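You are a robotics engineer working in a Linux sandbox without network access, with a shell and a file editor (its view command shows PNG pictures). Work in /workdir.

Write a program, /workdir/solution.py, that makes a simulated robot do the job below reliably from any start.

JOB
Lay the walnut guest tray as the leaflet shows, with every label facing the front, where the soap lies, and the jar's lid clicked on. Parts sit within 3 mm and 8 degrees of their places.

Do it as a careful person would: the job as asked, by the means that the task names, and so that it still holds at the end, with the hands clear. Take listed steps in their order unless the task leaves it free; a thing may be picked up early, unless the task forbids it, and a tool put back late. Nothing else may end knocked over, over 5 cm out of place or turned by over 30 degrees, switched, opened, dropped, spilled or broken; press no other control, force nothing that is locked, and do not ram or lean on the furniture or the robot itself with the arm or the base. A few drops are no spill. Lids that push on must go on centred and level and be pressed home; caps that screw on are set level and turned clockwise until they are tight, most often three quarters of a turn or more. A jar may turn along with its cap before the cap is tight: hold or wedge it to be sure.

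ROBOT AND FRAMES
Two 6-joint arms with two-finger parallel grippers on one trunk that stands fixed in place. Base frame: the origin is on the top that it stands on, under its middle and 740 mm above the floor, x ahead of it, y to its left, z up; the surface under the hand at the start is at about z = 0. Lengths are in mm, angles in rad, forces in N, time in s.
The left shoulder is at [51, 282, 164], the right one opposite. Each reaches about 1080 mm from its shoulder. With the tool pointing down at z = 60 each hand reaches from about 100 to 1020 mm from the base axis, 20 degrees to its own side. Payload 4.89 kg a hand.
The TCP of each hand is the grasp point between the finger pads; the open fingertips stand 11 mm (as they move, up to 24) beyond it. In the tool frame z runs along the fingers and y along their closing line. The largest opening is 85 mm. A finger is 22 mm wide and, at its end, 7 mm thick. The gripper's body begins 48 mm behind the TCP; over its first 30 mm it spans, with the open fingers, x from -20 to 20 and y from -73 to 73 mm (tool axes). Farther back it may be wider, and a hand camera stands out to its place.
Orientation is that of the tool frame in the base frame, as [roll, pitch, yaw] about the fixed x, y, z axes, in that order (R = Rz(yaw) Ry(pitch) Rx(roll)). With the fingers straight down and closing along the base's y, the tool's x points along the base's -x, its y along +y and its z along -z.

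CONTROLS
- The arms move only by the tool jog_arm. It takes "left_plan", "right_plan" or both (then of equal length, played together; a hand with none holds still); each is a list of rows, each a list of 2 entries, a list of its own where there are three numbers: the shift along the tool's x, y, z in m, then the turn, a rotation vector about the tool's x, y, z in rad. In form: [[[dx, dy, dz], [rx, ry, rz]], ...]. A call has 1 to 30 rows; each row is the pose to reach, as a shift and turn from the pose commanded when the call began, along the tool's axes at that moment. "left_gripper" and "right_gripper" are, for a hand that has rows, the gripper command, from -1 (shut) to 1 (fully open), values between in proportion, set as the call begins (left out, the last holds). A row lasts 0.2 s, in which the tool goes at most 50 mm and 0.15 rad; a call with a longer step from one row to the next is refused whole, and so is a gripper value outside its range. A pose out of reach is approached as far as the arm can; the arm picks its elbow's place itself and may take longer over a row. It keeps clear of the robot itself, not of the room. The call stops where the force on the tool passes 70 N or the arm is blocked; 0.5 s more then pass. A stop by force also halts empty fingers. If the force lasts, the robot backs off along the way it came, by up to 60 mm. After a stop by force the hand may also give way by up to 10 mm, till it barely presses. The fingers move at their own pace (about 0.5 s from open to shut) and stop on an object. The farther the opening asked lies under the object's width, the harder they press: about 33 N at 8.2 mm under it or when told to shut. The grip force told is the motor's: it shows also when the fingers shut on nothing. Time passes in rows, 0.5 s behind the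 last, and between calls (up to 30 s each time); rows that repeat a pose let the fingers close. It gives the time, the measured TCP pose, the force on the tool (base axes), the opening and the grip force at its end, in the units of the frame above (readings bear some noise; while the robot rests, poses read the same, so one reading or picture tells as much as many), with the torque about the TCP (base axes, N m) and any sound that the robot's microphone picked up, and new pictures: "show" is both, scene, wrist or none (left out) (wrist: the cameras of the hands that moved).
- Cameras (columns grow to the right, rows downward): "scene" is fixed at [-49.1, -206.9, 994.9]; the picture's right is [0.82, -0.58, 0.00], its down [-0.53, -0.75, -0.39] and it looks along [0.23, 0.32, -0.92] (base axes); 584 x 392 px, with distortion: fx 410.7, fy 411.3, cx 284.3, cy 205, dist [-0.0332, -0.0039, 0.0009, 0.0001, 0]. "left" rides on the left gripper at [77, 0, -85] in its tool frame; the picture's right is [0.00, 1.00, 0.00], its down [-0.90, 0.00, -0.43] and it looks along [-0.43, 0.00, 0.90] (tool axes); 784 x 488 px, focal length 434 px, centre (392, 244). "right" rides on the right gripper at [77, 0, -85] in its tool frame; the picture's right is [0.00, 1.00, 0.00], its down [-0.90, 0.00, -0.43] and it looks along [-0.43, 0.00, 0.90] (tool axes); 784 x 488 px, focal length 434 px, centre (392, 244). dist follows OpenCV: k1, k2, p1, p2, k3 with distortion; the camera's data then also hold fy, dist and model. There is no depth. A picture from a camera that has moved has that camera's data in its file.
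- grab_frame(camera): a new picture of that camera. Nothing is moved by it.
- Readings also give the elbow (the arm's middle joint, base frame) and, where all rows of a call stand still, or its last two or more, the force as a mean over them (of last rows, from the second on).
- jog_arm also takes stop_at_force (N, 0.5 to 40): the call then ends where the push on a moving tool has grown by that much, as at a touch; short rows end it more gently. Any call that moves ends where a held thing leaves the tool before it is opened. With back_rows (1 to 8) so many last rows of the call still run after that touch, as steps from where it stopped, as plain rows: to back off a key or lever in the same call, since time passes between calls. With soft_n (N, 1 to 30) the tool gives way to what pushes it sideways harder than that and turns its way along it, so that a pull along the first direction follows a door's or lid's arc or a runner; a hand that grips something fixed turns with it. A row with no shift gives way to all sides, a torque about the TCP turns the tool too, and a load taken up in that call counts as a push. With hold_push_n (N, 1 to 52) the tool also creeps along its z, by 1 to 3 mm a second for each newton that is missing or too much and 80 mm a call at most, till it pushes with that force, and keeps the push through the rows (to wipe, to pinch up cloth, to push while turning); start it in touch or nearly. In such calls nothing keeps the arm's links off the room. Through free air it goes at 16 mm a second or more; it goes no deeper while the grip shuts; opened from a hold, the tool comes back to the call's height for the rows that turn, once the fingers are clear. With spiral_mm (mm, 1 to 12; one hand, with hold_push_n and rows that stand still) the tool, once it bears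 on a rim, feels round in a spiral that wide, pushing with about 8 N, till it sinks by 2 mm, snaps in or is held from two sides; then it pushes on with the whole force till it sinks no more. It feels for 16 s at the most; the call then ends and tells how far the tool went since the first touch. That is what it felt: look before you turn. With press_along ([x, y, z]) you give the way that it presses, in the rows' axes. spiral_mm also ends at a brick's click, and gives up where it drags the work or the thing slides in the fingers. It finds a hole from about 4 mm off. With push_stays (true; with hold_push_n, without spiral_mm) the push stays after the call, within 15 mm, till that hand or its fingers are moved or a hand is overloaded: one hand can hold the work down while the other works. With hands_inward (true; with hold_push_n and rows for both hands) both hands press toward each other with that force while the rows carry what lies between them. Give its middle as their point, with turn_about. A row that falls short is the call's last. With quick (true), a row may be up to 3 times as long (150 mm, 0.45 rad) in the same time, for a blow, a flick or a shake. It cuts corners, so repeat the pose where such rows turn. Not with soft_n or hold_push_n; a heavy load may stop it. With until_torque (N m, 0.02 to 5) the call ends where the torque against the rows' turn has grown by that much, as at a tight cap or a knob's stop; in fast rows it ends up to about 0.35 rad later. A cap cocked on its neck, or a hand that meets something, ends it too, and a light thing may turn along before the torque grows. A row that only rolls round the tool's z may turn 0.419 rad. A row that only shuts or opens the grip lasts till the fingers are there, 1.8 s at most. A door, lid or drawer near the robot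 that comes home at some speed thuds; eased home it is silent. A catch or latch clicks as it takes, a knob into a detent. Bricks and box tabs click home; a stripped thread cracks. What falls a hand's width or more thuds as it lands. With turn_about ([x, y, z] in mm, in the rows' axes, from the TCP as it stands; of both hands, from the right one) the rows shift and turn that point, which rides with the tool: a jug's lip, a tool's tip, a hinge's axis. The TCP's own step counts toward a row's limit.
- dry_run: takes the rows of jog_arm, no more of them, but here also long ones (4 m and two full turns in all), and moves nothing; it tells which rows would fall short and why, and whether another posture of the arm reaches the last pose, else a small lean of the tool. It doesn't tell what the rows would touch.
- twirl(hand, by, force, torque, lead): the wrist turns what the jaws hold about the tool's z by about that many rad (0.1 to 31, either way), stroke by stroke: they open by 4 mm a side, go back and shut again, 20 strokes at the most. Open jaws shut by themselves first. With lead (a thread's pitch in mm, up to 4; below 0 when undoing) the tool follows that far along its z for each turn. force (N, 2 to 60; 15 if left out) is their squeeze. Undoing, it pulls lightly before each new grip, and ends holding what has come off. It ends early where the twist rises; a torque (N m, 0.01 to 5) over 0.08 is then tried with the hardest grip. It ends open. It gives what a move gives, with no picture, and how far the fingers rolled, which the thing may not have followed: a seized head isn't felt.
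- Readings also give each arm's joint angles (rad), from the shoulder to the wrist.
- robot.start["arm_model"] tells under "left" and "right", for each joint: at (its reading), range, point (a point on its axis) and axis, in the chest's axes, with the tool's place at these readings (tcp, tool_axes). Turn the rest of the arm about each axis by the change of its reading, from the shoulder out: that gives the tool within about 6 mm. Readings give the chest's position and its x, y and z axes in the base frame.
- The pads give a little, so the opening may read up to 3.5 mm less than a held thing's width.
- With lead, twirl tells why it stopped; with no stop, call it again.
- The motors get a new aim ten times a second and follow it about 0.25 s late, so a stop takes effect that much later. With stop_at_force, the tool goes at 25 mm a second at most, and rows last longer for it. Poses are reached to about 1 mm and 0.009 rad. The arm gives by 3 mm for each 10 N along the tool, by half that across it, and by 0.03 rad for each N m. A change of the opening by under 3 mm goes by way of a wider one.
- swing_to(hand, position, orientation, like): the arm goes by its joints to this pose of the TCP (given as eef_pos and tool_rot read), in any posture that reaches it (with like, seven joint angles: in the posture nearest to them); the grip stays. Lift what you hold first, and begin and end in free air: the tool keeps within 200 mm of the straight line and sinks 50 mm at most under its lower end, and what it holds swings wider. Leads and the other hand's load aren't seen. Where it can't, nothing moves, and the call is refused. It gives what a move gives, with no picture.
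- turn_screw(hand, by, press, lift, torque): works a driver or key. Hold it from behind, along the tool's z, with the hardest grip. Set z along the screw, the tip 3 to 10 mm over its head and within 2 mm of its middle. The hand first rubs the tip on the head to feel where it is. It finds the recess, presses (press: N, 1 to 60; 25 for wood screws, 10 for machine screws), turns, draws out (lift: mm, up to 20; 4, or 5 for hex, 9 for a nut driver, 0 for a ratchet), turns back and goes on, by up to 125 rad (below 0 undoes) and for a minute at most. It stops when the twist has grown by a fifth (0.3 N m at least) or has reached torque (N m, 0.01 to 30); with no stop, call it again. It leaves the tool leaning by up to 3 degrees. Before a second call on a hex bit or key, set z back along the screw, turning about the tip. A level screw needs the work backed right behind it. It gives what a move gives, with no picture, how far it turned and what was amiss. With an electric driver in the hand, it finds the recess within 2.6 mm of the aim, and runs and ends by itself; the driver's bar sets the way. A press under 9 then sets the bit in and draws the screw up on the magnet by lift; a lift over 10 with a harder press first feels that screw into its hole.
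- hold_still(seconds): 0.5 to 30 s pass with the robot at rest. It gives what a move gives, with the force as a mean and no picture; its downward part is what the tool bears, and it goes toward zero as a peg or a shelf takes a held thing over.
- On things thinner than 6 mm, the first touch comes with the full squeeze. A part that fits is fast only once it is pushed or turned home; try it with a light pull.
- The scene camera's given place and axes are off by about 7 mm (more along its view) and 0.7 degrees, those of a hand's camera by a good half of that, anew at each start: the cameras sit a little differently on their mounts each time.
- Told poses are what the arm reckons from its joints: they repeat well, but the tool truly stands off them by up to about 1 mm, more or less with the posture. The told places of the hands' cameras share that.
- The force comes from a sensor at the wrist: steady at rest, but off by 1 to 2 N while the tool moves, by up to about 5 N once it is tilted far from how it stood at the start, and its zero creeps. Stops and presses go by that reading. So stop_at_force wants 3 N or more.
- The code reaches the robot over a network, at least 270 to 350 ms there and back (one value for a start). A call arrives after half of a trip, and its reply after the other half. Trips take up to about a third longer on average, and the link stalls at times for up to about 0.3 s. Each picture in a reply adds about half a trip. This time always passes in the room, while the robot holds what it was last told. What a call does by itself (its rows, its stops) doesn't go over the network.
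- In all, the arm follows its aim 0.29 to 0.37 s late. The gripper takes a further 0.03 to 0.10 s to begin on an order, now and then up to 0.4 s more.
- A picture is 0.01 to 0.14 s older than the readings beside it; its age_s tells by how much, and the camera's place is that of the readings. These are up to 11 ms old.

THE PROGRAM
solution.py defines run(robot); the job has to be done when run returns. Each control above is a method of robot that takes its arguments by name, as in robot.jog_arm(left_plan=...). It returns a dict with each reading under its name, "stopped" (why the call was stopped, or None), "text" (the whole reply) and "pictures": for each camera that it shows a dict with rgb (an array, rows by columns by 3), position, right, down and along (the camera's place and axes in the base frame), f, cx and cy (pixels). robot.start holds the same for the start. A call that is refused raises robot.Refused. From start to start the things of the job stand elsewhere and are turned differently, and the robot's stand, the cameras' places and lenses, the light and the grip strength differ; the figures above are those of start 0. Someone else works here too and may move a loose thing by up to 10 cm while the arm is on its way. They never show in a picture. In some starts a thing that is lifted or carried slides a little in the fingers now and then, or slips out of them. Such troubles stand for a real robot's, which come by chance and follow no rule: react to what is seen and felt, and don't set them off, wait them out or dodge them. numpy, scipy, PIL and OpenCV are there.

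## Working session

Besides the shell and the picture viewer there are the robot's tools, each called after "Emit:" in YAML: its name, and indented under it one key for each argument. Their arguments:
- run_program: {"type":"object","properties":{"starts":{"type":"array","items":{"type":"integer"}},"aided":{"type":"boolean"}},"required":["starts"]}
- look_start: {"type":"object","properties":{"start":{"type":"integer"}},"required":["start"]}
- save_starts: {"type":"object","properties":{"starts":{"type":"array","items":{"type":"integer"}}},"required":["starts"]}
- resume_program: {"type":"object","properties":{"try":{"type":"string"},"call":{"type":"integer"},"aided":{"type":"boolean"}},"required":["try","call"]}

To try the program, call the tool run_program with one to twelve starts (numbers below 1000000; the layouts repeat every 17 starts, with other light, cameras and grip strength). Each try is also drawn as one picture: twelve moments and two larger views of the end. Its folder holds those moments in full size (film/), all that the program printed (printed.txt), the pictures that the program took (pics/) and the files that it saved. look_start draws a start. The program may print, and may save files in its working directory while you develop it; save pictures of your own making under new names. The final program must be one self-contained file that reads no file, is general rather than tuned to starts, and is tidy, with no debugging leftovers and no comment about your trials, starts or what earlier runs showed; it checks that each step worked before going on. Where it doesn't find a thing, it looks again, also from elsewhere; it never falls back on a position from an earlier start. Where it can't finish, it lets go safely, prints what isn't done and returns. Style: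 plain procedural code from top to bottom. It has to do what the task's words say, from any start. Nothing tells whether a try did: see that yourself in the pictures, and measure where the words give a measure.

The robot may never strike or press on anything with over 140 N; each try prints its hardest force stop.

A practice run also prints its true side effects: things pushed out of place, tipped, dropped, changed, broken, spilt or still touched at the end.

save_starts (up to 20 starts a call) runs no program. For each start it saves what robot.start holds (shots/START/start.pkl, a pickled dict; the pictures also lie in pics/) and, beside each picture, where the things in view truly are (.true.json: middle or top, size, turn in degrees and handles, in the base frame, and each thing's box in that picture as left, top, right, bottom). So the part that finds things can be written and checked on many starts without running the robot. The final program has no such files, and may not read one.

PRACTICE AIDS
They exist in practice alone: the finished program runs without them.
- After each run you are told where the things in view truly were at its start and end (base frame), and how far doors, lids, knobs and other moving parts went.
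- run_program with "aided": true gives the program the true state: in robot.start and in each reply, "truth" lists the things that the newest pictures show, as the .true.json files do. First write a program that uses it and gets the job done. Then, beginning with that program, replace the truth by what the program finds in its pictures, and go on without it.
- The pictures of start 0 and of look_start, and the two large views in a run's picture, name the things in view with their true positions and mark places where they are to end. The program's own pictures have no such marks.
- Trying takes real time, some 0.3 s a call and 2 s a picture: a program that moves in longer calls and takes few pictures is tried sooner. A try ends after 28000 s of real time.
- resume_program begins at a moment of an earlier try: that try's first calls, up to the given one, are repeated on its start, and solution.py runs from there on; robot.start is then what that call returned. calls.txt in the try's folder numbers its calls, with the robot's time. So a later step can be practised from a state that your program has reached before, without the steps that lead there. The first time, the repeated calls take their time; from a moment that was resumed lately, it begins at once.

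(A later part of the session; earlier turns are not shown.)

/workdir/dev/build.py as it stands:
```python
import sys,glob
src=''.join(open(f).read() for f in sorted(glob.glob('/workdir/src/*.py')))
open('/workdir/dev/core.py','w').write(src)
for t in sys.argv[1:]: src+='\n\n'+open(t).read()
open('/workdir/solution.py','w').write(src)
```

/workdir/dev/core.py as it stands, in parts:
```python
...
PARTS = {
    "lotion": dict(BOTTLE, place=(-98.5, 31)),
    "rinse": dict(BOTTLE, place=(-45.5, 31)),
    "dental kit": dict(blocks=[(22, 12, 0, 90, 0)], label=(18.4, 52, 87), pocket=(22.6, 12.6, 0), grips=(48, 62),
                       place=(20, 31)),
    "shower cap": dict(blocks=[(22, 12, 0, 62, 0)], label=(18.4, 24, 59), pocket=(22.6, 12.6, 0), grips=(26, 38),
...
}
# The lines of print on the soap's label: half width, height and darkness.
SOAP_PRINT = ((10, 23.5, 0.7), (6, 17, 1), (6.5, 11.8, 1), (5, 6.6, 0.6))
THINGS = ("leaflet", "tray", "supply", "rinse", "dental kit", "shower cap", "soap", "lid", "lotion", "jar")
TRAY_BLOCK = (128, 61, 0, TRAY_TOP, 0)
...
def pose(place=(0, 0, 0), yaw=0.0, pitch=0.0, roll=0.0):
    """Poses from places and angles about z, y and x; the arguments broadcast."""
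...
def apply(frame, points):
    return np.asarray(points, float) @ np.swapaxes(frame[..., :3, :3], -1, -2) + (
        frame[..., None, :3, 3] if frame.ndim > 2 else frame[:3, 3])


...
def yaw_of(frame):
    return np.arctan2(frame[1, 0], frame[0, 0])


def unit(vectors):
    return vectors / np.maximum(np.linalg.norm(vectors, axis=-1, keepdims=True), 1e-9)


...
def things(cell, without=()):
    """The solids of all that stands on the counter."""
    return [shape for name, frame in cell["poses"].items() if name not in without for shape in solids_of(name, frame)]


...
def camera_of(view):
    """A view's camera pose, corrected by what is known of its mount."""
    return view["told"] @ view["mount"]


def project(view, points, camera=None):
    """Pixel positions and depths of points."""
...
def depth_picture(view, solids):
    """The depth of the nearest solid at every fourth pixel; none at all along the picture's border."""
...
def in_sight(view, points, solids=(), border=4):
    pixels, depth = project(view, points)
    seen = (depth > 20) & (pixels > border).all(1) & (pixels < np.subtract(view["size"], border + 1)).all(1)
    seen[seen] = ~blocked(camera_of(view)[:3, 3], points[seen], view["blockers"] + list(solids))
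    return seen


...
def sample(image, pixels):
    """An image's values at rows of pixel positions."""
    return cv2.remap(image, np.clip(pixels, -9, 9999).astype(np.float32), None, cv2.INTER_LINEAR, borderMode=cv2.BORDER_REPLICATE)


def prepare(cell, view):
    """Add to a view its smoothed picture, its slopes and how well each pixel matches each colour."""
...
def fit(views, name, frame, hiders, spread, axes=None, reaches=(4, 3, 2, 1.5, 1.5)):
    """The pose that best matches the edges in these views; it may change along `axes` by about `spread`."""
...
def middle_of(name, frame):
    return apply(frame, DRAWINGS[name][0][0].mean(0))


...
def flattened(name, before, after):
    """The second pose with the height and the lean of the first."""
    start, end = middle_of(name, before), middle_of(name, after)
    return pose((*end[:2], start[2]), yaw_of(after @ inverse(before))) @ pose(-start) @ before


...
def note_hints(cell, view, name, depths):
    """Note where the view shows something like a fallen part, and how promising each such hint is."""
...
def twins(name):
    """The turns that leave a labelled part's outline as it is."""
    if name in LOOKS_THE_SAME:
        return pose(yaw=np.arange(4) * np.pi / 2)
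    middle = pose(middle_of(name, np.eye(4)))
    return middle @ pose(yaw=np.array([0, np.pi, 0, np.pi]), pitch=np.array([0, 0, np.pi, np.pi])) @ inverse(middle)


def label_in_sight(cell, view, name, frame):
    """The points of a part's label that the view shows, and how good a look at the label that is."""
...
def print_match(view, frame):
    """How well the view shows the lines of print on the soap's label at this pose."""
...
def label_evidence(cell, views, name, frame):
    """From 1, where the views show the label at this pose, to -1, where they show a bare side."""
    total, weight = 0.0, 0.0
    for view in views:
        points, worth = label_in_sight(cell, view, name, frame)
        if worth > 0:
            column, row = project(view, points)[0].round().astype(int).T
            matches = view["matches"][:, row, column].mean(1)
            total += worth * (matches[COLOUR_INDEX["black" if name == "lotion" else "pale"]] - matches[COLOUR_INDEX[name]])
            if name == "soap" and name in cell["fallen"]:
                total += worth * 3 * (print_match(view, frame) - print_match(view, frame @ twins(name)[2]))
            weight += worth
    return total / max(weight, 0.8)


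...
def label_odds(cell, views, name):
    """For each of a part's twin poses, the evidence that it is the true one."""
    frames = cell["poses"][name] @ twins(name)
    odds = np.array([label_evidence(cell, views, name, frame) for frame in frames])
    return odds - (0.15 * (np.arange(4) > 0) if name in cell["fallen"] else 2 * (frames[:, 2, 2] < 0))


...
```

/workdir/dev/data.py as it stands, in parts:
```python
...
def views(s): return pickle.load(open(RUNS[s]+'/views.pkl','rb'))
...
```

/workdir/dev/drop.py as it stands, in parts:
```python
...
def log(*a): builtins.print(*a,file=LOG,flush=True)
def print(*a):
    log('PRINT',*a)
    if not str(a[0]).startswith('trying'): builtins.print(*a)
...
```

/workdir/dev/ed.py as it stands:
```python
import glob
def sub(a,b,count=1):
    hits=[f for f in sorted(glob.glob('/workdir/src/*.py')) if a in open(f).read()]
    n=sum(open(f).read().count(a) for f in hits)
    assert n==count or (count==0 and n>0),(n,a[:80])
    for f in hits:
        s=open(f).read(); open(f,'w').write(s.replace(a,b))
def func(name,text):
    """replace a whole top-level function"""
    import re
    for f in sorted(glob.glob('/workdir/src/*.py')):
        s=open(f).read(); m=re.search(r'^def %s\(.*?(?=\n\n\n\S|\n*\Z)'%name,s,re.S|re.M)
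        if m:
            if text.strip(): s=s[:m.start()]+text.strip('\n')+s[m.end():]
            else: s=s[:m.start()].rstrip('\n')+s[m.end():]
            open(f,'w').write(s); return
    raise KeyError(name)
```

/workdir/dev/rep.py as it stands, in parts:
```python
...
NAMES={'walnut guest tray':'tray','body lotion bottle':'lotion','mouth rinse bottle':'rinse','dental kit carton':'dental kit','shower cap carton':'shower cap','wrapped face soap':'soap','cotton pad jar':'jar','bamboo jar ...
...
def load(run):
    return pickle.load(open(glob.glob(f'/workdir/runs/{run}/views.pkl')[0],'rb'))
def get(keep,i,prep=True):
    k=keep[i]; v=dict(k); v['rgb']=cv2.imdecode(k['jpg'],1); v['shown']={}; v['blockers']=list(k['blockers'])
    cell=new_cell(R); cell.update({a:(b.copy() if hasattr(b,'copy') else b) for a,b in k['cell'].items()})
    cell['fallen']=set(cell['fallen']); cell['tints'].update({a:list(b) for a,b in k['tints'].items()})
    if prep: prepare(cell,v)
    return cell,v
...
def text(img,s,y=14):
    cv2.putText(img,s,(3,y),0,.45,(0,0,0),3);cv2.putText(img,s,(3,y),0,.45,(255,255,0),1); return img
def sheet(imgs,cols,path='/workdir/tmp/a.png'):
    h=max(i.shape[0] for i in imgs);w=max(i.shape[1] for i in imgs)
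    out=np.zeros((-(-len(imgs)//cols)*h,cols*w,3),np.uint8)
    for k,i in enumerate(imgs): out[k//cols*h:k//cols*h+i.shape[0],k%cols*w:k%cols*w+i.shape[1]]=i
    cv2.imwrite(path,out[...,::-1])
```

```bash
cd /workdir && sed -n '/DROPPED soap/,/DROPPED jar/p' runs/028_start147/log.txt | cut -c1-170 | head -70; cat tmp/t5.py; cat tmp/v1.py
```

```text
  DROPPED soap [228.    22.58 184.47]
  LOSE soap [228.    22.58 184.47]
PRINT trying again: the soap slipped out of the fingers
 recover ->  | call 341 clock 880.6 cpu 0
      view 78  r [] letrsulija
      view 79  r [] sulija
      view 80  r [] trlija
      view 81  r [] suja
 calibrate left tray -> False | call 354 clock 911.4 cpu 0
 plan_move soap -> ('soap', 'right', 1.39, 'tilt', 0.3, '') | call 354 clock 911.4 cpu 0
      view 82  r ['examine'] susolija
      view 83  r ['examine'] sulija
      view 84  r ['examine'] susoja
      view 85  r ['examine'] susolija
      view 86  r ['examine'] trsuja
      view 87  r ['examine'] ja
      view 88  r ['examine'] susolija
 examine soap right ->  | call 377 clock 984.5 cpu 16
 calibrate left tray -> False | call 377 clock 984.5 cpu 0
 plan_move soap -> ('soap', 'right', 1.39, 'tilt', 0.3, '') | call 377 clock 984.5 cpu 0
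      view 89  r ['take'] susolija
      view 90  r ['take'] suli
  ! 390 1009.4 ['stopped in row 5 (right hand): the held thing left the tool; the commanded pose is now the measured one']
  LOSE soap [295.44  71.15 113.68]
PRINT trying again: the soap slipped out of the fingers
 recover ->  | call 390 clock 1009.4 cpu 0
      view 91  r [] lesulija
      view 92  r [] suli
      view 93  r [] trlija
      view 94  r [] suja
 calibrate left tray -> False | call 407 clock 1060.3 cpu 0
 plan_move soap -> ('soap', 'right', 1.39, 'tilt', 0.3, '') | call 407 clock 1060.3 cpu 0
      view 95  r ['examine'] susoli
      view 96  r ['examine'] letrso
 examine soap right ->  | call 415 clock 1090.5 cpu 5
 calibrate left tray -> False | call 415 clock 1090.5 cpu 0
 plan_move soap -> ('soap', 'right', 1.39, 'tilt', 0.3, '') | call 415 clock 1090.5 cpu 1
      view 97  r ['take'] susoli
      view 98  r ['take'] suli
 take ->  | call 429 clock 1120.0 cpu 1
  carry right -> True | call 430 clock 1124.1 cpu 0
      view 99  r ['put_in_place'] sotr held[-0.4 -0.1  3.6]
      view 100  r ['put_in_place'] so held[ 0.9  0.3 -0.6]
  ! 442 1148.1 ['the right tool went since the first touch: [-1.4, -2.6, -14.4]', 'stopped in row 4 (right hand): it sank and bears again, or is held from two sides; the 
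  SPIRAL 3
 put_in_place right ->  | call 444 clock 1152.0 cpu 0
      view 101  r [] 
      inplace soap None
      view 102  r ['confirm'] trli
 confirm ->  | call 449 clock 1158.6 cpu 1
 calibrate left tray -> False | call 449 clock 1158.6 cpu 0
 plan_move jar -> ('jar', 'right', 0.76, 'tilt', 0.0, '') | call 449 clock 1158.6 cpu 3
      view 103  r ['examine'] sulija
      view 104  r ['examine'] suja
 examine jar right ->  | call 455 clock 1178.2 cpu 2
 calibrate left tray -> False | call 455 clock 1178.2 cpu 0
 plan_move jar -> ('jar', 'right', 0.77, 'tilt', 0.0, '') | call 455 clock 1178.2 cpu 4
      view 105  r ['take'] sulija
      view 106  r ['take'] suja
 take ->  | call 469 clock 1211.8 cpu 1
  ! 471 1215.6 ['heard: thud']
  DROPPED jar [195.05  88.96 129.9 ]
import sys; sys.path.insert(0,'/workdir/dev')
from rep import *
imgs=[]
for spec in sys.argv[1:]:
    run,name,ids=spec.split(':'); keep=load(run); last=None; ids=eval(ids); got=0
    for i in range(len(keep)):
        t=[t for t in keep[i]['truth'] or [] if NAMES.get(t['name'])==name]
        last=t[0] if t else last
        if i not in ids or got>=3: continue
        cell,v=get(keep,i,False); c=np.array(last['centre'])
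        if not in_sight(v,c[None],border=30)[0]: continue
        d=np.linalg.norm(camera_of(v)[:3,3]-c)
        if len(ids)>4 and d>400: continue
        got+=1
        if got==1: print(run,name,{k:x for k,x in last.items() if k not in('name','box')})
        img=draw(v,{name:cell['poses'].get(name)},scale=2)
        imgs.append(text(crop(v,img,name,pose(c-middle_of(name,np.eye(4))),int(434*60/d),2,210),f'{run[-3:]} {i}'))
sheet(imgs,6)
import sys; sys.path.insert(0,'/workdir/dev')
from rep import *
keep=load(sys.argv[1]); imgs=[]
for i in eval(sys.argv[2]):
    cell,v=get(keep,i,False)
    img=draw(v,{n:f for n,f in cell['poses'].items() if n!='leaflet'})
    for h,x in cell['held'].items():
        if x and h==v['camera']: img=draw(v,{x[0]:v['tool']@x[1]},img,(0,255,0))
    w=int(sys.argv[3]) if len(sys.argv)>3 else 640
    imgs.append(text(cv2.resize(img,(w,w*488//784),interpolation=cv2.INTER_AREA),f"{i} {v['camera']} {keep[i]['stack'][-1:]}"))
    if len(sys.argv)>4: print(i,[(NAMES.get(t['name']),np.round(t['centre'],1).tolist(),t['yaw'],t['tilt']) for t in v['truth'] if NAMES.get(t['name']) in sys.argv[4].split(',')])
sheet(imgs,1280//w)
```

View /workdir/runs/028_start147/film.png

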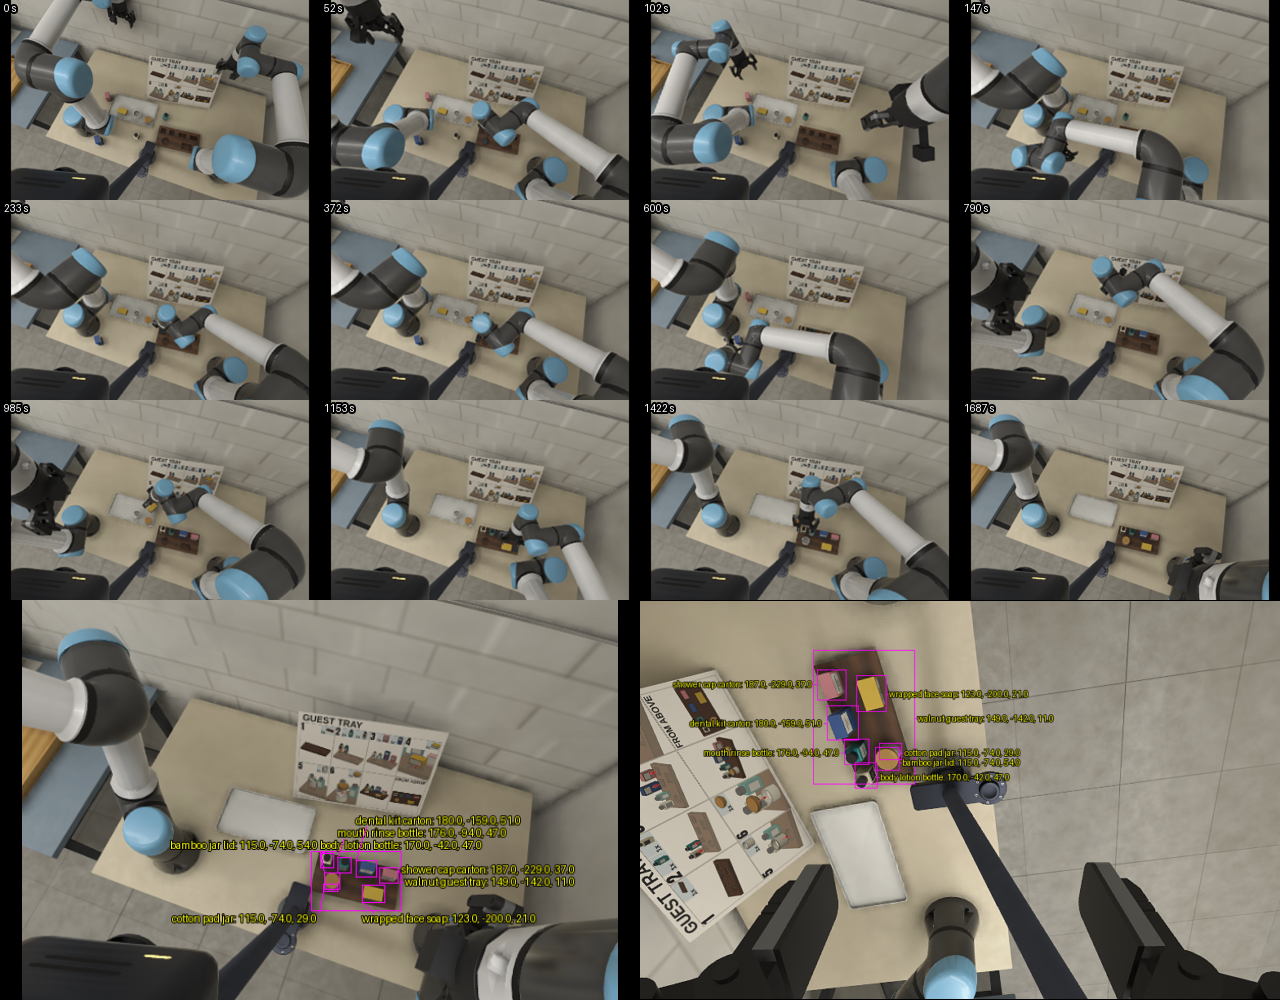

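```bash
cd /workdir && python tmp/t5.py "028_start147:soap:[82,84,85]" "028_start147:soap:[88,89,90]" "028_start147:soap:[95,96,97]" "028_start147:soap:[101,102]" "028_start147:soap:[148,149]" && cat > tmp/t10.py <<'EOF'
import sys; sys.path.insert(0,'/workdir/dev')
from rep import *
keep=load('028_start147')
for ids in ([82,84,85,88],[95,96],[95,96,97]):
    V=[get(keep,i)[1] for i in ids]; cell=get(keep,ids[-1]+1)[0]
    f=cell['poses']['soap']; print(f[:3,3],f[2,2],np.degrees(yaw_of(f)),label_odds(cell,V,'soap'))
    for v in V: print([(round(label_in_sight(cell,v,'soap',f@t)[1],2),round(print_match(v,f@t),2)) for t in twins('soap')])
EOF
python tmp/t10.py
```

```text
028_start147 soap {'centre': [296.0, 71.0, 19.0], 'size': [58.0, 36.0, 30.0], 'yaw': 155.0, 'tilt': 180, 'foot_top_z': [4.0, 34.0]}
028_start147 soap {'centre': [296.0, 71.0, 19.0], 'size': [58.0, 36.0, 30.0], 'yaw': 155.0, 'tilt': 180, 'foot_top_z': [4.0, 34.0]}
028_start147 soap {'centre': [294.0, 72.0, 19.0], 'size': [58.0, 36.0, 30.0], 'yaw': 159.0, 'tilt': 180, 'foot_top_z': [4.0, 34.0]}
028_start147 soap {'centre': [123.0, -200.0, 21.0], 'size': [58.0, 36.0, 30.0], 'yaw': 95.0, 'tilt': 180, 'foot_top_z': [6.0, 36.0]}
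[295.33  71.25   4.  ] 0.9999999999978778 -24.770210122739122 [ 0.92 -0.15  0.92 -0.15]
[(np.float64(0.99), np.float64(0.68)), (np.float64(0.0), np.float64(0.12)), (np.float64(1.0), np.float64(0.7)), (np.float64(0.0), np.float64(0.11))]
[(np.float64(1.0), np.float64(0.7)), (np.float64(0.0), np.float64(0.03)), (np.float64(1.0), np.float64(0.75)), (np.float64(0.0), np.float64(0.06))]
[(np.float64(1.0), np.float64(0.63)), (np.float64(0.0), np.float64(-0.34)), (np.float64(1.0), np.float64(0.65)), (np.float64(0.0), np.float64(-0.29))]
[(np.float64(1.0), np.float64(0.63)), (np.float64(0.0), np.float64(-0.23)), (np.float64(1.0), np.float64(0.64)), (np.float64(0.0), np.float64(-0.16))]
[293.58  71.56   4.  ] 0.9999999992023305 -20.582631679884887 [ 0.94 -0.98  0.9  -1.19]
[(np.float64(0.97), np.float64(0.69)), (np.float64(0.0), np.float64(-0.14)), (np.float64(0.98), np.float64(0.71)), (np.float64(0.0), np.float64(-0.04))]
[(np.float64(0.0), np.float64(0.42)), (np.float64(1.0), np.float64(0.05)), (np.float64(0.0), np.float64(0.47)), (np.float64(1.0), np.float64(0.04))]
[293.29  71.92   4.  ] 0.9999999992023305 -20.5158363018136 [ 1.   -0.87  0.84 -1.24]
[(np.float64(0.97), np.float64(0.71)), (np.float64(0.0), np.float64(-0.14)), (np.float64(0.99), np.float64(0.71)), (np.float64(0.0), np.float64(-0.05))]
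[(np.float64(0.0), np.float64(0.42)), (np.float64(1.0), np.float64(0.07)), (np.float64(0.0), np.float64(0.47)), (np.float64(1.0), np.float64(0.04))]
[(np.float64(0.0), np.float64(0.7)), (np.float64(0.0), np.float64(0.33)), (np.float64(0.0), np.float64(0.72)), (np.float64(0.0), np.float64(0.34))]
```

View /workdir/tmp/a.png

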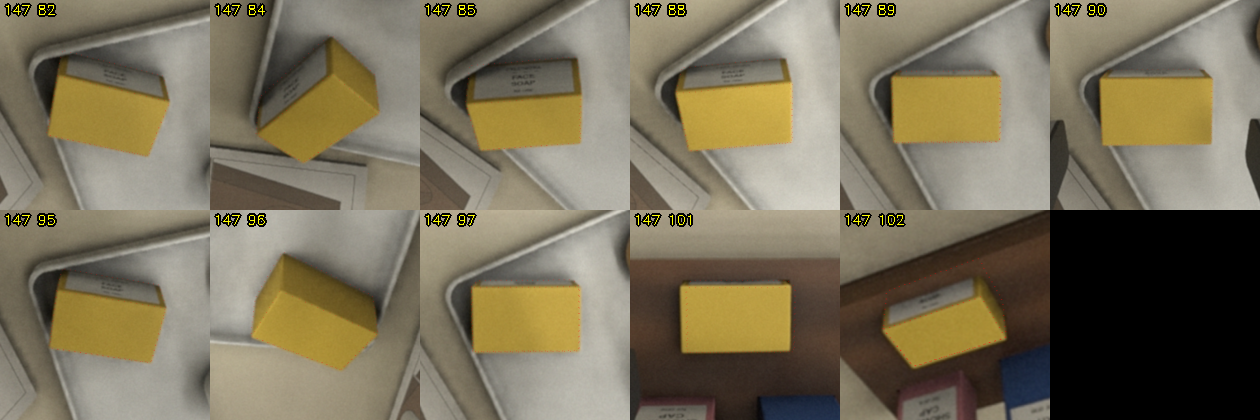

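```bash
cd /workdir && ls runs | tr '\n' ' ' && ls runs/*/views.pkl | wc -l && cat > tmp/t11.py <<'EOF'
import sys; sys.path.insert(0,'/workdir/dev')
from rep import *
out=[]
for p in sorted(glob.glob('/workdir/runs/02[5-8]*/views.pkl')):
    run=p.split('/')[-2]; keep=load(run); n=0
    for i,k in enumerate(keep):
        t=[t for t in k['truth'] or [] if NAMES.get(t['name'])=='soap']
        f=k['cell']['poses'].get('soap')
        if not t or f is None or k['camera']=='scene' or 'soap' in k['cell']['placed'] or k['cell']['errors'][k['camera']]>0.01: continue
        t=t[0]
        if t['tilt'] not in (0,180): continue
        g=pose(t['centre'],np.radians(t['yaw']),np.radians(t['tilt']))@pose((0,0,-15))
        cell,v=get(keep,i,False)
        if np.linalg.norm(camera_of(v)[:3,3]-g[:3,3])>420: continue
        if t['tilt']==180: g=g@twins('soap')[1]
        if label_in_sight(cell,v,'soap',g)[1]<0.3: continue
        prepare(cell,v); hid=things(cell,['soap'])
        g=flattened('soap',g,fit([v],'soap',g,hid,(4,4,0.1,.002,.002,.1),None,(6,5,4,3,2,1.5)))
        facing=unit(camera_of(v)[:3,3]-middle_of('soap',g))@-g[:3,1]; d=np.linalg.norm(camera_of(v)[:3,3]-g[:3,3])
        z,x=np.mgrid[32:-2:-0.25,-30:30:0.25]
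        light=sample(v['signal'],project(v,apply(g,np.dstack([x,np.full(x.shape,-18),z])))[0])[...,0]
        out.append((run,i,t['tilt'],facing,d,light)); n+=1
        if n>=(8 if t['tilt'] else 4): break
pickle.dump(out,open('/workdir/tmp/labels.pkl','wb')); print(len(out),sum(o[2]==180 for o in out))
sel=[o for o in out if o[2]==180][:15]+[o for o in out if o[2]==0][:15]
sheet([text(np.dstack([np.clip(o[5]/np.percentile(o[5],90)*200,0,255).astype(np.uint8)]*3).copy(),f'{o[0][-3:]} {o[2]} {o[3]:.2f} {o[4]:.0f}') for o in sel],5)
EOF
timeout 550 python tmp/t11.py
```

```text
002_start0 003_start0 004_start0 005_start0 005_start12 006_start0 007_start0 007_start1 007_start2 007_start3 007_start4 007_start5 007_start6 007_start7 007_start8 008_start10 008_start11 008_start12 008_start13 008_start14 008_start15 008_start16 008_start9 009_start5 010_start0 011_start1 011_start11 011_start12 011_start15 011_start2 011_start3 011_start5 011_start7 012_start10 012_start13 012_start14 012_start16 012_start4 012_start6 012_start8 012_start9 013_start0 014_start0 015_start0 015_start12 016_start0 018_start0 018_start12 019_start0 020_start0 020_start3 021_start2 021_start3 021_start4 021_start5 022_start10 022_start14 022_start5 022_start6 023_start1 023_start14 023_start6 023_start7 023_start8 024_start1 025_start1 026_start119 026_start120 026_start128 026_start130 026_start131 026_start132 026_start134 026_start135 027_start138 027_start139 027_start140 027_start141 027_start147 027_start148 028_start138 028_start139 028_start141 028_start147 61
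60 2
```

View /workdir/tmp/a.png

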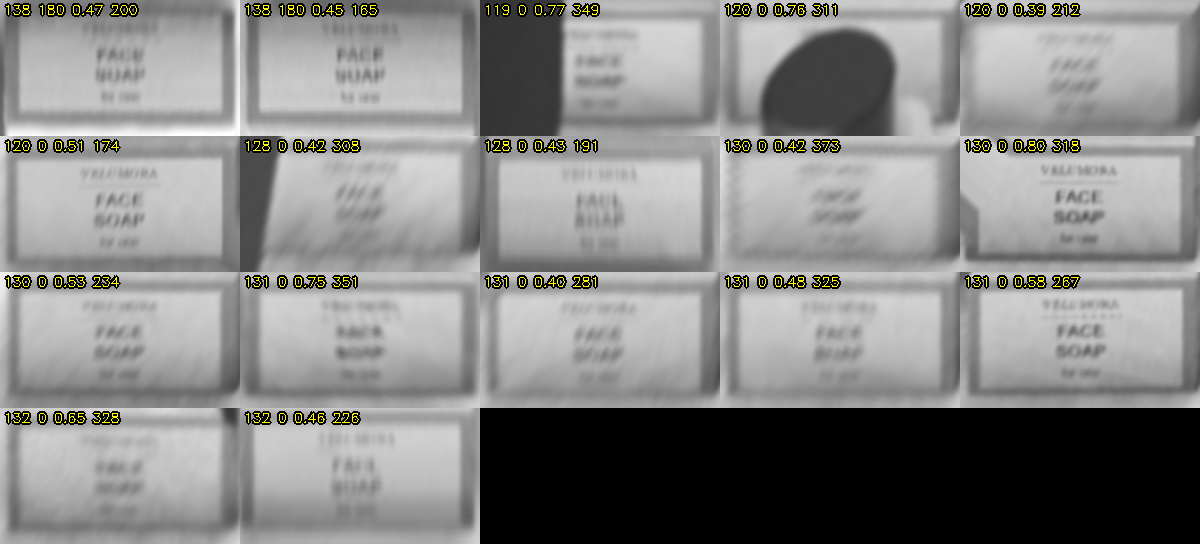

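```bash
cd /workdir && python - <<'EOF'
s=open('tmp/t11.py').read()
s=s.replace("if t['tilt']==180: g=g@twins('soap')[1]\n        if label_in_sight(cell,v,'soap',g)[1]<0.3: continue\n        prepare(cell,v);","""if t['tilt']==180 and run=='027_start138' : g=g@twins('soap')[1]
        if t['tilt']==180 and run=='028_start138' : continue
        if label_in_sight(cell,v,'soap',g)[1]<0.3: continue
        prepare(cell,v);""").replace("n>=(8 if t['tilt'] else 4)","n>=8").replace("02[5-8]*","02[1-8]*")
open('tmp/t11.py','w').write(s)
EOF
timeout 550 python tmp/t11.py; cat > tmp/t12.py <<'EOF'
import sys; sys.path.insert(0,'/workdir/dev')
from rep import *
D=pickle.load(open('tmp/labels.pkl','rb'))
z,x=np.mgrid[32:-2:-0.25,-30:30:0.25]
def upness(light):
    light=np.log(light+5); ax=np.abs(x[0])
    side=(ax>11.5)&(ax<17); 
    fitp=np.polyfit(x[0][side],light[:,side].T,1)
    ink=fitp[0][:,None]*x+fitp[1][:,None]-light
    core_=ink[:,ax<4.5].mean(1); wing=ink[:,(ax>6)&(ax<9.5)].mean(1); zz=z[:,0]
    top=(zz>21.5)&(zz<26); bot=(zz>4)&(zz<8.5); mid=(zz>10)&(zz<20)
    return (wing[top].mean()-wing[bot].mean())/max(core_[mid].mean(),0.02), core_[mid].mean()
R=np.array([(*upness(o[5]),o[3],o[4],o[2]) for o in D])
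print(np.percentile(R[:,0],[0,2,5,10,25,50,75,90,100]),len(R))
for o,r in zip(D,R):
    if r[0]<0.15 or r[4] or r[0]>1: print(o[0],o[1],r)
EOF
python tmp/t12.py
```

```text
147 2
[-10.63  -4.01  -1.05   0.1    0.42   0.51   0.61   0.77  37.11] 147
021_start4 21 [  1.26   0.15   0.38 326.61   0.  ]
021_start5 66 [ -2.19   0.32   0.8  399.58   0.  ]
021_start5 94 [  0.08   0.27   0.67 336.75   0.  ]
021_start5 102 [  1.04   0.31   0.6  230.46   0.  ]
022_start10 21 [  1.74   0.11   0.46 315.71   0.  ]
022_start5 23 [  1.05   0.12   0.37 284.8    0.  ]
022_start5 35 [ -0.94   0.29   0.75 374.1    0.  ]
022_start5 36 [ -2.93   0.08   0.42 300.96   0.  ]
022_start6 33 [-10.31  -0.01   0.77 290.03   0.  ]
023_start6 22 [-10.63   0.04   0.77 289.79   0.  ]
026_start119 29 [ -0.43  -0.41   0.77 349.39   0.  ]
026_start120 21 [ -0.07   0.51   0.76 310.84   0.  ]
026_start135 32 [ -2.01  -0.34   0.62 345.76   0.  ]
027_start138 63 [  0.61   0.15   0.47 199.82 180.  ]
027_start138 70 [  0.51   0.15   0.45 164.79 180.  ]
027_start141 36 [ -0.24   0.19   0.78 310.46   0.  ]
027_start141 73 [  0.03   0.17   0.83 369.59   0.  ]
027_start141 90 [ -6.7   -0.16   0.76 412.95   0.  ]
027_start148 57 [ -1.09  -0.     0.78 326.17   0.  ]
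027_start148 64 [  0.1    0.12   0.48 269.77   0.  ]
028_start141 36 [  1.53   0.06   0.72 282.54   0.  ]
028_start141 58 [ -3.78  -0.08   0.36 287.26   0.  ]
028_start141 59 [ -0.18   0.13   0.63 331.05   0.  ]
028_start147 53 [ 37.11  -0.46   0.88 399.18   0.  ]
```

```bash
cd /workdir && python - <<'EOF'
import sys; sys.path.insert(0,'dev')
from ed import *
func('print_match','''def print_upright(view, frame, hiders):
    """From 1, where the soap's label at this pose has its wide line of print above its narrow one, to -1."""
    z, x = np.mgrid[4:26.1:0.5, -17:17.1:0.5]
    face = apply(frame, np.dstack([x, np.full(x.shape, -PARTS["soap"]["blocks"][0][1]), z]))
    light = np.log(sample(view["signal"], project(view, face)[0])[..., 0] + 5)
    ink = light[:, np.abs(x[0]) > 11.5].mean(1)[:, None] - light
    bold, beyond_narrow = ink[(np.abs(x) < 4.5) & (np.abs(z - 15) < 5)].mean(), (np.abs(x) > 6) & (np.abs(x) < 9.5)
    if not 0.04 < bold < 0.4 or not in_sight(view, face[::4, ::4].reshape(-1, 3), hiders).all():
        return 0.0
    return np.clip(2 * (ink[beyond_narrow & (z > 21.5)].mean() - ink[beyond_narrow & (z < 8.5)].mean()) / bold, -1, 1)
''')
sub('''total += worth * 3 * (print_match(view, frame) - print_match(view, frame @ twins(name)[2]))''','''total += worth * 0.6 * print_upright(view, frame, things(cell, [name]))''')
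sub('''# The lines of print on the soap's label: half width, height and darkness.
SOAP_PRINT = ((10, 23.5, 0.7), (6, 17, 1), (6.5, 11.8, 1), (5, 6.6, 0.6))
''','')
EOF
python dev/build.py dev/drop.py; sed -i "s/round(print_match(v,f@t),2)/round(float(print_upright(v,f@t,things(cell,['soap']))),2)/" tmp/t10.py; python tmp/t10.py; sed -n '/DROPPED lotion/,/DROPPED jar/p' runs/028_start138/log.txt | cut -c1-150 | grep -v -E "put_in|carry|confirm" | awk '/view/{printf "%s ", $2 $3 ":" $NF; next} {print}' | cut -c1-420 | head -70
```

```text
[295.33  71.25   4.  ] 0.9999999999978778 -24.770210122739122 [ 0.88 -0.15  0.96 -0.15]
[(np.float64(0.99), -0.65), (np.float64(0.0), 0.0), (np.float64(1.0), 0.65), (np.float64(0.0), 0.0)]
[(np.float64(1.0), -0.2), (np.float64(0.0), 0.0), (np.float64(1.0), 0.2), (np.float64(0.0), 0.0)]
[(np.float64(1.0), 0.71), (np.float64(0.0), 0.0), (np.float64(1.0), -0.71), (np.float64(0.0), 0.0)]
[(np.float64(1.0), -0.63), (np.float64(0.0), 0.0), (np.float64(1.0), 0.63), (np.float64(0.0), 0.0)]
[293.58  71.56   4.  ] 0.9999999992023305 -20.582631679884887 [ 0.77 -1.02  1.07 -1.15]
[(np.float64(0.97), -0.37), (np.float64(0.0), 0.0), (np.float64(0.98), 0.37), (np.float64(0.0), 0.0)]
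[(np.float64(0.0), 0.0), (np.float64(1.0), 0.0), (np.float64(0.0), 0.0), (np.float64(1.0), 0.0)]
[293.29  71.92   4.  ] 0.9999999992023305 -20.5158363018136 [ 0.71 -0.96  1.13 -1.15]
[(np.float64(0.97), -0.47), (np.float64(0.0), 0.0), (np.float64(0.99), 0.47), (np.float64(0.0), 0.0)]
[(np.float64(0.0), 0.0), (np.float64(1.0), 0.0), (np.float64(0.0), 0.0), (np.float64(1.0), 0.0)]
[(np.float64(0.0), -0.26), (np.float64(0.0), 0.29), (np.float64(0.0), 0.26), (np.float64(0.0), -0.29)]
  DROPPED lotion [298.4  145.64 145.3 ]
  LOSE lotion [298.4  145.64 145.3 ]
PRINT trying again: the lotion slipped out of the fingers
 recover ->  | call 91 clock 237.8 cpu 0
24r:ridesoja 25r:lesurideshsolija 26r:surishlija 27r:letrsurilija 28r:surishsolija 29r:surideshsolija 30l:tr 31l:trlija 32l:trrishli 33l:trrishlija 34l:surilija 35l:rish 36l:trsurishlija 37l:surishlija 38l:surisolija 39l:suri 40r:tr 41r:suso 42r:surishsolija 43r:susolija 44r:deso 45r:suri 46r:sulija 47r:deso 48r:lede 49r:susoja 50r:trsurishlija 51r:ri 52r:sudesoja 53r:li 54r:letrshlija 55r:sulija 56r:[] 57r:ri 58r:su
73l:surishlija 74l:suridesoja  examine rinse left ->  | call 262 clock 790.2 cpu 5
 plan_move rinse -> ('rinse', 'left', 0.77, 'tilt', 0.0, '') | call 262 clock 790.2 cpu 0
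75l:surishsoli 76l:suli  take ->  | call 276 clock 822.6 cpu 2
79l:tr  plan_move dental kit -> ('dental kit', 'left', 0.83, 'tilt', 0.0, '') | call 292 clock 856.1 cpu 0
80l:de 81l:de  examine dental kit left ->  | call 298 clock 872.4 cpu 3
 plan_move dental kit -> ('dental kit', 'left', 0.83, 'tilt', 0.0, '') | call 298 clock 872.4 cpu 0
82l:de 83l:de  take ->  | call 311 clock 897.0 cpu 2
86l:tr  plan_move shower cap -> ('shower cap', 'left', 0.8, 'tilt', 0.0, '') | call 328 clock 935.2 cpu 0
87l:shlija 88l:trsh  examine shower cap left ->  | call 336 clock 958.1 cpu 4
 plan_move shower cap -> ('shower cap', 'left', 0.8, 'tilt', 0.0, '') | call 336 clock 958.1 cpu 0
89l:sushlija 90l:lija  take ->  | call 349 clock 984.8 cpu 2
93l:[]  plan_move soap -> ('soap', 'right', 2.18, 'tilt', 0.0, array([390., 320.,   0.])) | call 364 clock 1012.8 cpu 2
94r:susoja 95r:suja 96r:suso  examine soap right ->  | call 376 clock 1051.3 cpu 6
 plan_move soap -> ('soap', 'right', 2.16, 'tilt', 0.0, array([390., 320.,   0.])) | call 376 clock 1051.3 cpu 2
97r:suso 98r:['take']  take ->  | call 390 clock 1080.1 cpu 2
  ! 392 1085.2 ['heard: thud']
  DROPPED soap [327.3  317.93 118.2 ]
  LOSE soap [327.3  317.93 118.2 ]
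PRINT trying again: the soap slipped out of the fingers
 recover ->  | call 393 clock 1087.2 cpu 0
99r:lesu 100r:su 101r:suja 102r:[]  plan_move soap -> ('soap', 'right', 0.71, 'tilt', 1.57, array([390., 305.,  18.])) | call 406 clock 1125.2 cpu 17
103r:['examine'] 104r:so 105r:so 106r:so 107r:so 108r:so 109r:so  examine soap right ->  | call 429 clock 1222.0 cpu 18
 plan_move soap -> ('soap', 'right', 0.71, 'tilt', 1.57, array([390., 305.,  18.])) | call 429 clock 1222.0 cpu 20
110r:so 111r:so  take ->  | call 442 clock 1268.0 cpu 2
112r:-0.4] 113r:so  set_down right -> True | call 451 clock 1285.6 cpu 2
 plan_move soap -> ('soap', 'left', 3.56, 'tilt', 0.8, array([390., 320.,   0.])) | call 451 clock 1285.6 cpu 2
114l:so 115l:so   ! 467 1325.7 ['stopped in row 5 (left hand): the held thing left the tool; the commanded pose is now the measured one']
  LOSE soap [389.6  303.96 133.36]
PRINT trying again: the soap slipped out of the fingers
 recover ->  | call 467 clock 1325.7 cpu 0
116l:suli 117l:[] 118l:[] 119l:trsuja  plan_move soap -> ('soap', 'left', 3.56, 'tilt', 0.8, array([390., 320.,   0.])) | call 480 clock 1361.6 cpu 2
120l:so 121l:so 122l:so 123l:so 124l:susolija 125l:so 126l:so  examine soap left ->  | call 503 clock 1442.4 cpu 20
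 plan_move soap -> ('soap', 'left', 3.56, 'tilt', 0.8, array([390., 320.,   0.])) | call 503 clock 1442.4 cpu 2
127l:so 128l:so   ! 516 1471.7 ['stopped in row 5 (left hand): the held thing left the tool; the commanded pose is now the measured one']
  LOSE soap [390.18 303.98 134.64]
PRINT trying again: the soap slipped out of the fingers
 recover ->  | call 516 clock 1471.7 cpu 0
129l:suja 130l:[] 131l:[] 132l:[]  plan_move soap -> ('soap', 'left', 1.15, 'tilt', 0.0, '') | call 531 clock 1518.8 cpu 0
133l:so 134l:so  examine soap left ->  | call 539 clock 1554.9 cpu 5
 plan_move soap -> ('soap', 'left', 1.15, 'tilt', 0.0, '') | call 539 clock 1554.9 cpu 0
135l:so 136l:so   ! 552 1580.1 ['stopped in row 5 (left hand): the held thing left the tool; the commanded pose is now the measured one']
  LOSE soap [396.76 312.8  115.8 ]
PRINT trying again: the soap slipped out of the fingers
 recover ->  | call 552 clock 1580.1 cpu 0
137l:lesulija 138l:[] 139l:[] 140l:[]  plan_move soap -> ('soap', 'left', 1.15, 'tilt', 0.0, '') | call 565 clock 1612.8 cpu 0
141l:so 142l:so  examine soap left ->  | call 571 clock 1640.7 cpu 5
 plan_move soap -> ('soap', 'left', 1.15, 'tilt', 0.0, '') | call 571 clock 1640.7 cpu 0
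143l:so 144l:so  take ->  | call 584 clock 1668.5 cpu 2
  ! 586 1677.9 ['heard: thud', 'stopped in row 16 (left hand): the held thing left the tool; the commanded pose is now the measured one']
  LOSE soap [ 254.84 -201.08  176.8 ]
PRINT trying again: the soap slipped out of the fingers
 recover ->  | call 586 clock 1677.9 cpu 0
145r:letrsu 146r:[] 147r:[] 148r:[]  plan_move soap -> ('soap', 'left', 1.15, 'tilt', 0.0, '') | call 601 clock 1722.0 cpu 0
149l:so 150l:so  examine soap left ->  | call 609 clock 1759.9 cpu 6
 plan_move soap -> ('soap', 'left', 1.15, 'tilt', 0.0, '') | call 609 clock 1759.9 cpu 1
151l:so 152l:so  take ->  | call 622 clock 1788.9 cpu 2
155l:tr  plan_move jar -> ('jar', 'right', 0.76, 'tilt', 0.0, '') | call 638 clock 1817.9 cpu 4
156r:suja 157r:lesuja  examine jar right ->  | call 646 clock 1845.4 cpu 4
 plan_move jar -> ('jar', 'right', 0.76, 'tilt', 0.0, '') | call 646 clock 1845.4 cpu 4
158r:sulija 159r:lija  take ->  | call 660 clock 1881.5 cpu 2
  ! 662 1884.5 ['heard: thud']
  DROPPED jar [170.17  66.97 139.2 ]
```

```bash
cd /workdir && python tmp/t5.py "028_start138:lotion:range(24,30)" "028_start138:lotion:range(34,42)" "028_start138:lotion:range(42,73)" "028_start139:lotion:range(28,45)" && cat > tmp/t13.py <<'EOF'
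import sys; sys.path.insert(0,'/workdir/dev')
from rep import *
keep=load('028_start138'); name='lotion'; c=np.array([213,134,24.])
for i in range(24,34):
    cell,v=get(keep,i); cell['hints'][name]=[]; hid=things(cell,[name])
    note_hints(cell,v,name,depth_picture(v,v['blockers']+hid))
    print(i,in_sight(v,c[None],hid)[0],round(np.linalg.norm(camera_of(v)[:3,3]-c)),[(round(float(p),2),round(float(np.linalg.norm(middle_of(name,f)-c)))) for p,f in sorted(cell['hints'][name],key=lambda e:-e[0])][:6])
EOF
python tmp/t13.py; timeout 200 python tmp/t8.py "028_start138:lotion:range(24,45)"
```

```text
028_start138 lotion {'centre': [213.0, 134.0, 24.0], 'size': [30.0, 30.0, 82.0], 'yaw': 168.0, 'tilt': 96, 'foot_top_z': [2.0, 45.0]}
028_start138 lotion {'centre': [213.0, 134.0, 24.0], 'size': [30.0, 30.0, 82.0], 'yaw': 168.0, 'tilt': 96, 'foot_top_z': [2.0, 45.0]}
028_start138 lotion {'centre': [213.0, 134.0, 24.0], 'size': [30.0, 30.0, 82.0], 'yaw': 168.0, 'tilt': 96, 'foot_top_z': [2.0, 45.0]}
028_start139 lotion {'centre': [-31.0, 340.0, 15.0], 'size': [30.0, 30.0, 82.0], 'yaw': -29.0, 'tilt': 90, 'foot_top_z': [0.0, 30.0]}
24 True 401 [(1.16, 160), (1.15, 166), (1.15, 36), (1.08, 144), (1.06, 151), (1.04, 147)]
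25 True 561 [(2.1, 12), (2.0, 13), (1.49, 32), (1.44, 17), (1.42, 27), (1.39, 55)]
26 True 210 [(1.75, 41), (1.71, 36), (1.68, 36), (1.63, 33), (1.62, 32), (1.58, 41)]
27 True 204 [(0.95, 207), (0.91, 102), (0.9, 106), (0.85, 113), (0.78, 190), (0.77, 119)]
28 True 210 [(2.21, 8), (1.72, 19), (1.58, 21), (1.51, 57), (1.46, 61), (1.45, 61)]
29 True 434 [(1.94, 10), (1.61, 30), (1.59, 10), (1.56, 33), (1.53, 30), (1.47, 45)]
30 False 554 [(0.75, 239), (0.68, 454), (0.64, 457), (0.58, 472), (0.54, 462), (0.45, 472)]
31 True 444 [(1.65, 52), (1.58, 52), (1.51, 40), (1.49, 32), (1.49, 45), (1.48, 42)]
32 True 429 [(1.7, 28), (1.6, 61), (1.47, 18), (1.43, 27), (1.42, 18), (1.37, 16)]
33 True 232 [(1.48, 23), (1.38, 23), (1.36, 45), (1.34, 42), (1.32, 22), (1.24, 217)]
138 lotion [213.0, 134.0, 24.0] tilt 96 ['r', 'r', 'r'] 11 s [218.7 139.9  23. ] 96 96 lead 0.17 [1.   0.88 0.22]
138 lotion [213.0, 134.0, 24.0] tilt 96 ['r', 'r', 'r'] 10 s [238.4 154.8   6.8] 46 46 lead 0.01 [0.79 0.42 0.39]
```

View /workdir/tmp/a.png

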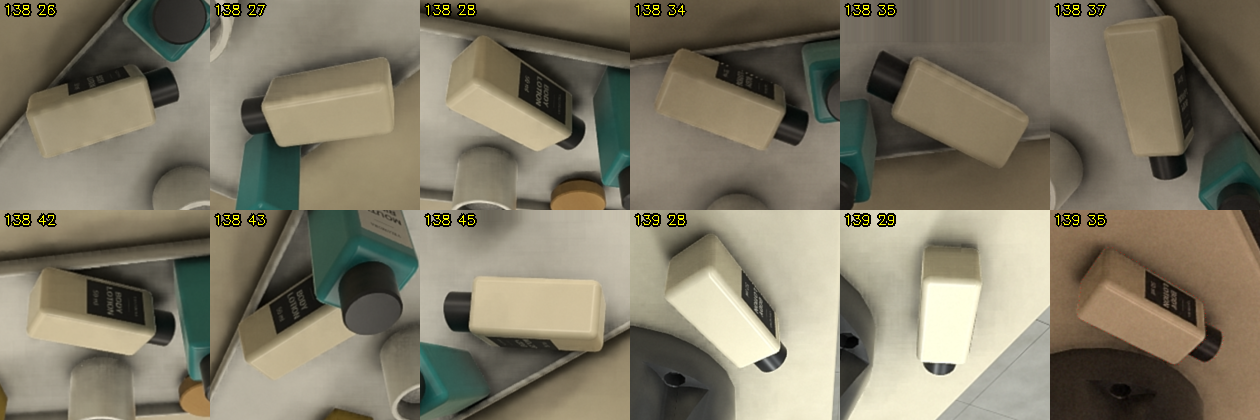

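```bash
cd /workdir && cat > tmp/t10.py <<'EOF'
import sys; sys.path.insert(0,'/workdir/dev')
from rep import *
keep=load('028_start147'); imgs=[]
for i in [82,84,85,88,95]:
    cell,v=get(keep,i); f=get(keep,89 if i<90 else 97,False)[0]['poses']['soap']@twins('soap')[2]; hid=things(cell,['soap'])
    for g in f,fit([v],'soap',f,hid,(2,2,2,.01,.01,.02)):
        z,x=np.mgrid[32:-2:-0.25,-30:30:0.25]
        light=sample(v['signal'],project(v,apply(g,np.dstack([x,np.full(x.shape,-18),z])))[0])[...,0]
        imgs.append(text(np.dstack([np.clip(light/np.percentile(light,90)*200,0,255).astype(np.uint8)]*3).copy(),f'{i} {print_upright(v,g,hid):.2f}'))
sheet(imgs[::2]+imgs[1::2],5)
EOF
python tmp/t10.py; grep -h -A12 "DROPPED jar" runs/028_start1{38,39,41,47}/log.txt | grep -E "view|DROP" | cut -c1-60 | tr '\n' ';' | tr -s ' ' | cut -c1-1500
```

```text
 DROPPED jar [170.17 66.97 139.2 ]; view 160 r [] suli; view 161 r [] suli; view 162 r [] suli; view 163 r [] suli; view 164 l ['examine'] sulija; view 165 l ['examine'] sulija; DROPPED jar [275.49 290.75 138.94]; view 92 r [] lesu; view 93 r [] ; view 94 r [] sulo; view 95 r [] ; view 96 r [] sulilo; view 97 r [] ; view 98 r [] lo; view 99 r [] sulo; view 100 r [] su; DROPPED jar [123.92 96.4 130.6 ]; view 112 r [] suli; view 113 r [] su; view 114 r [] li; view 115 r [] suli; view 116 r ['examine'] suja; view 117 r ['examine'] suli ERR supply 7/2; view 118 r ['examine'] lija; DROPPED jar [195.05 88.96 129.9 ]; view 107 r [] letrsuli; view 108 r [] suli; view 109 r [] su; view 110 r [] suli; view 111 r ['examine'] suja; view 112 r ['examine'] lija;
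```

View /workdir/tmp/a.png

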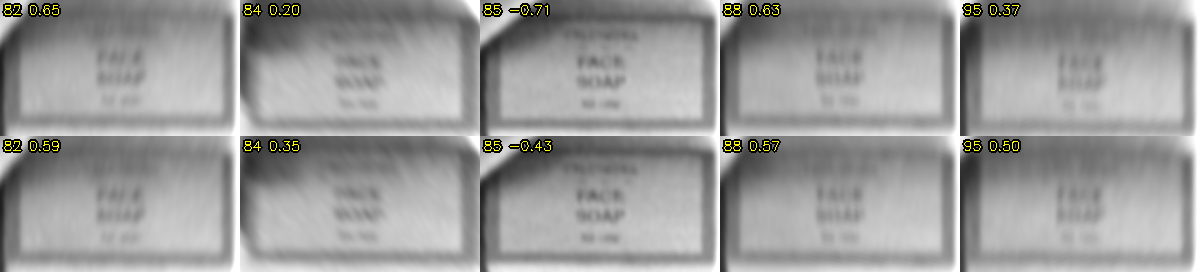

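```bash
cd /workdir && python - <<'EOF'
import sys; sys.path.insert(0,'dev')
from ed import *
sub('''    z, x = np.mgrid[4:26.1:0.5, -17:17.1:0.5]''','''    z, x = np.mgrid[4:26.1:0.5, -20:20.1:0.5]''')
sub('''    ink = light[:, np.abs(x[0]) > 11.5].mean(1)[:, None] - light
''','''    ink = cv2.morphologyEx(light, cv2.MORPH_BLACKHAT, np.ones((1, 49), np.uint8))
''')
sub('''    return np.clip(2 * (ink[beyond''','''    return np.clip(3 * (ink[beyond''')
EOF
python dev/build.py dev/drop.py; cat >> tmp/t10.py <<'EOF'
for i in [82,84,85,88,95]:
    cell,v=get(keep,i); f=get(keep,89 if i<90 else 97,False)[0]['poses']['soap']@twins('soap')[2]; print(i,print_upright(v,f,things(cell,['soap'])))
D=pickle.load(open('tmp/labels.pkl','rb')); R=[]
for o in D:
    light=np.log(o[5]+5)[::-1][23:112:2,40:201:2].copy(); z,x=np.mgrid[4:26.1:0.5,-20:20.1:0.5]
    ink = cv2.morphologyEx(light, cv2.MORPH_BLACKHAT, np.ones((1, 49), np.uint8))
    bold, b = ink[(np.abs(x) < 4.5) & (np.abs(z - 15) < 5)].mean(), (np.abs(x) > 6) & (np.abs(x) < 9.5)
    if .04<bold<.4: R.append(3*(ink[b&(z>21.5)].mean()-ink[b&(z<8.5)].mean())/bold)
print(len(R),np.percentile(R,[0,2,5,10,25,50,75,90]))
EOF
python tmp/t10.py; timeout 300 python tmp/t8.py "028_start138:jar:[161,162,163]" "028_start141:jar:[113,114,115]" "028_start147:jar:[108,109,110]" "028_start139:jar:[93,94,95]"
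```

```text
82 0.458787
84 0.503071
85 0.0
88 0.0
95 0.48518556
142 [-7.41 -3.11 -0.12  0.23  0.77  1.07  1.25  1.43]
138 jar [156.0, 117.0, 27.0] tilt 0 ['r', 'r', 'r'] 7 s [155.9 117.4  27. ] 1 0 lead 0.45 [1.   0.88 0.99]
138 jar [156.0, 117.0, 27.0] tilt 0 ['r', 'r', 'r'] 8 s [181.8 160.1  13.9] 79 79 lead 0.02 [0.98 0.31 0.97]
141 jar [119.0, 134.0, 27.0] tilt 0 ['r', 'r', 'r'] 8 s [119.5 134.9  27. ] 0 0 lead 0.26 [1.   0.81 0.87]
141 jar [119.0, 134.0, 27.0] tilt 0 ['r', 'r', 'r'] 7 s [139.2 146.5  15.3] 112 112 lead 0.07 [0.9  0.25 0.88]
147 jar [208.0, 119.0, 27.0] tilt 0 ['r', 'r', 'r'] 8 s [207.3 118.7  27. ] 0 0 lead 0.22 [1.   0.9  0.99]
147 jar [208.0, 119.0, 27.0] tilt 0 ['r', 'r', 'r'] 8 s [228.4 130.3  35.6] 56 56 lead 0.12 [1.   0.25 0.93]
139 jar [413.0, 280.0, 23.0] tilt 0 ['r', 'r', 'r'] 7 s [413.7 280.1  23. ] 2 0 lead 0.21 [1.   0.86 0.49]
139 jar [413.0, 280.0, 23.0] tilt 0 ['r', 'r', 'r'] 7 s [434.1 289.6 -10.7] 143 143 lead 0.06 [1.   0.25 0.13]
```

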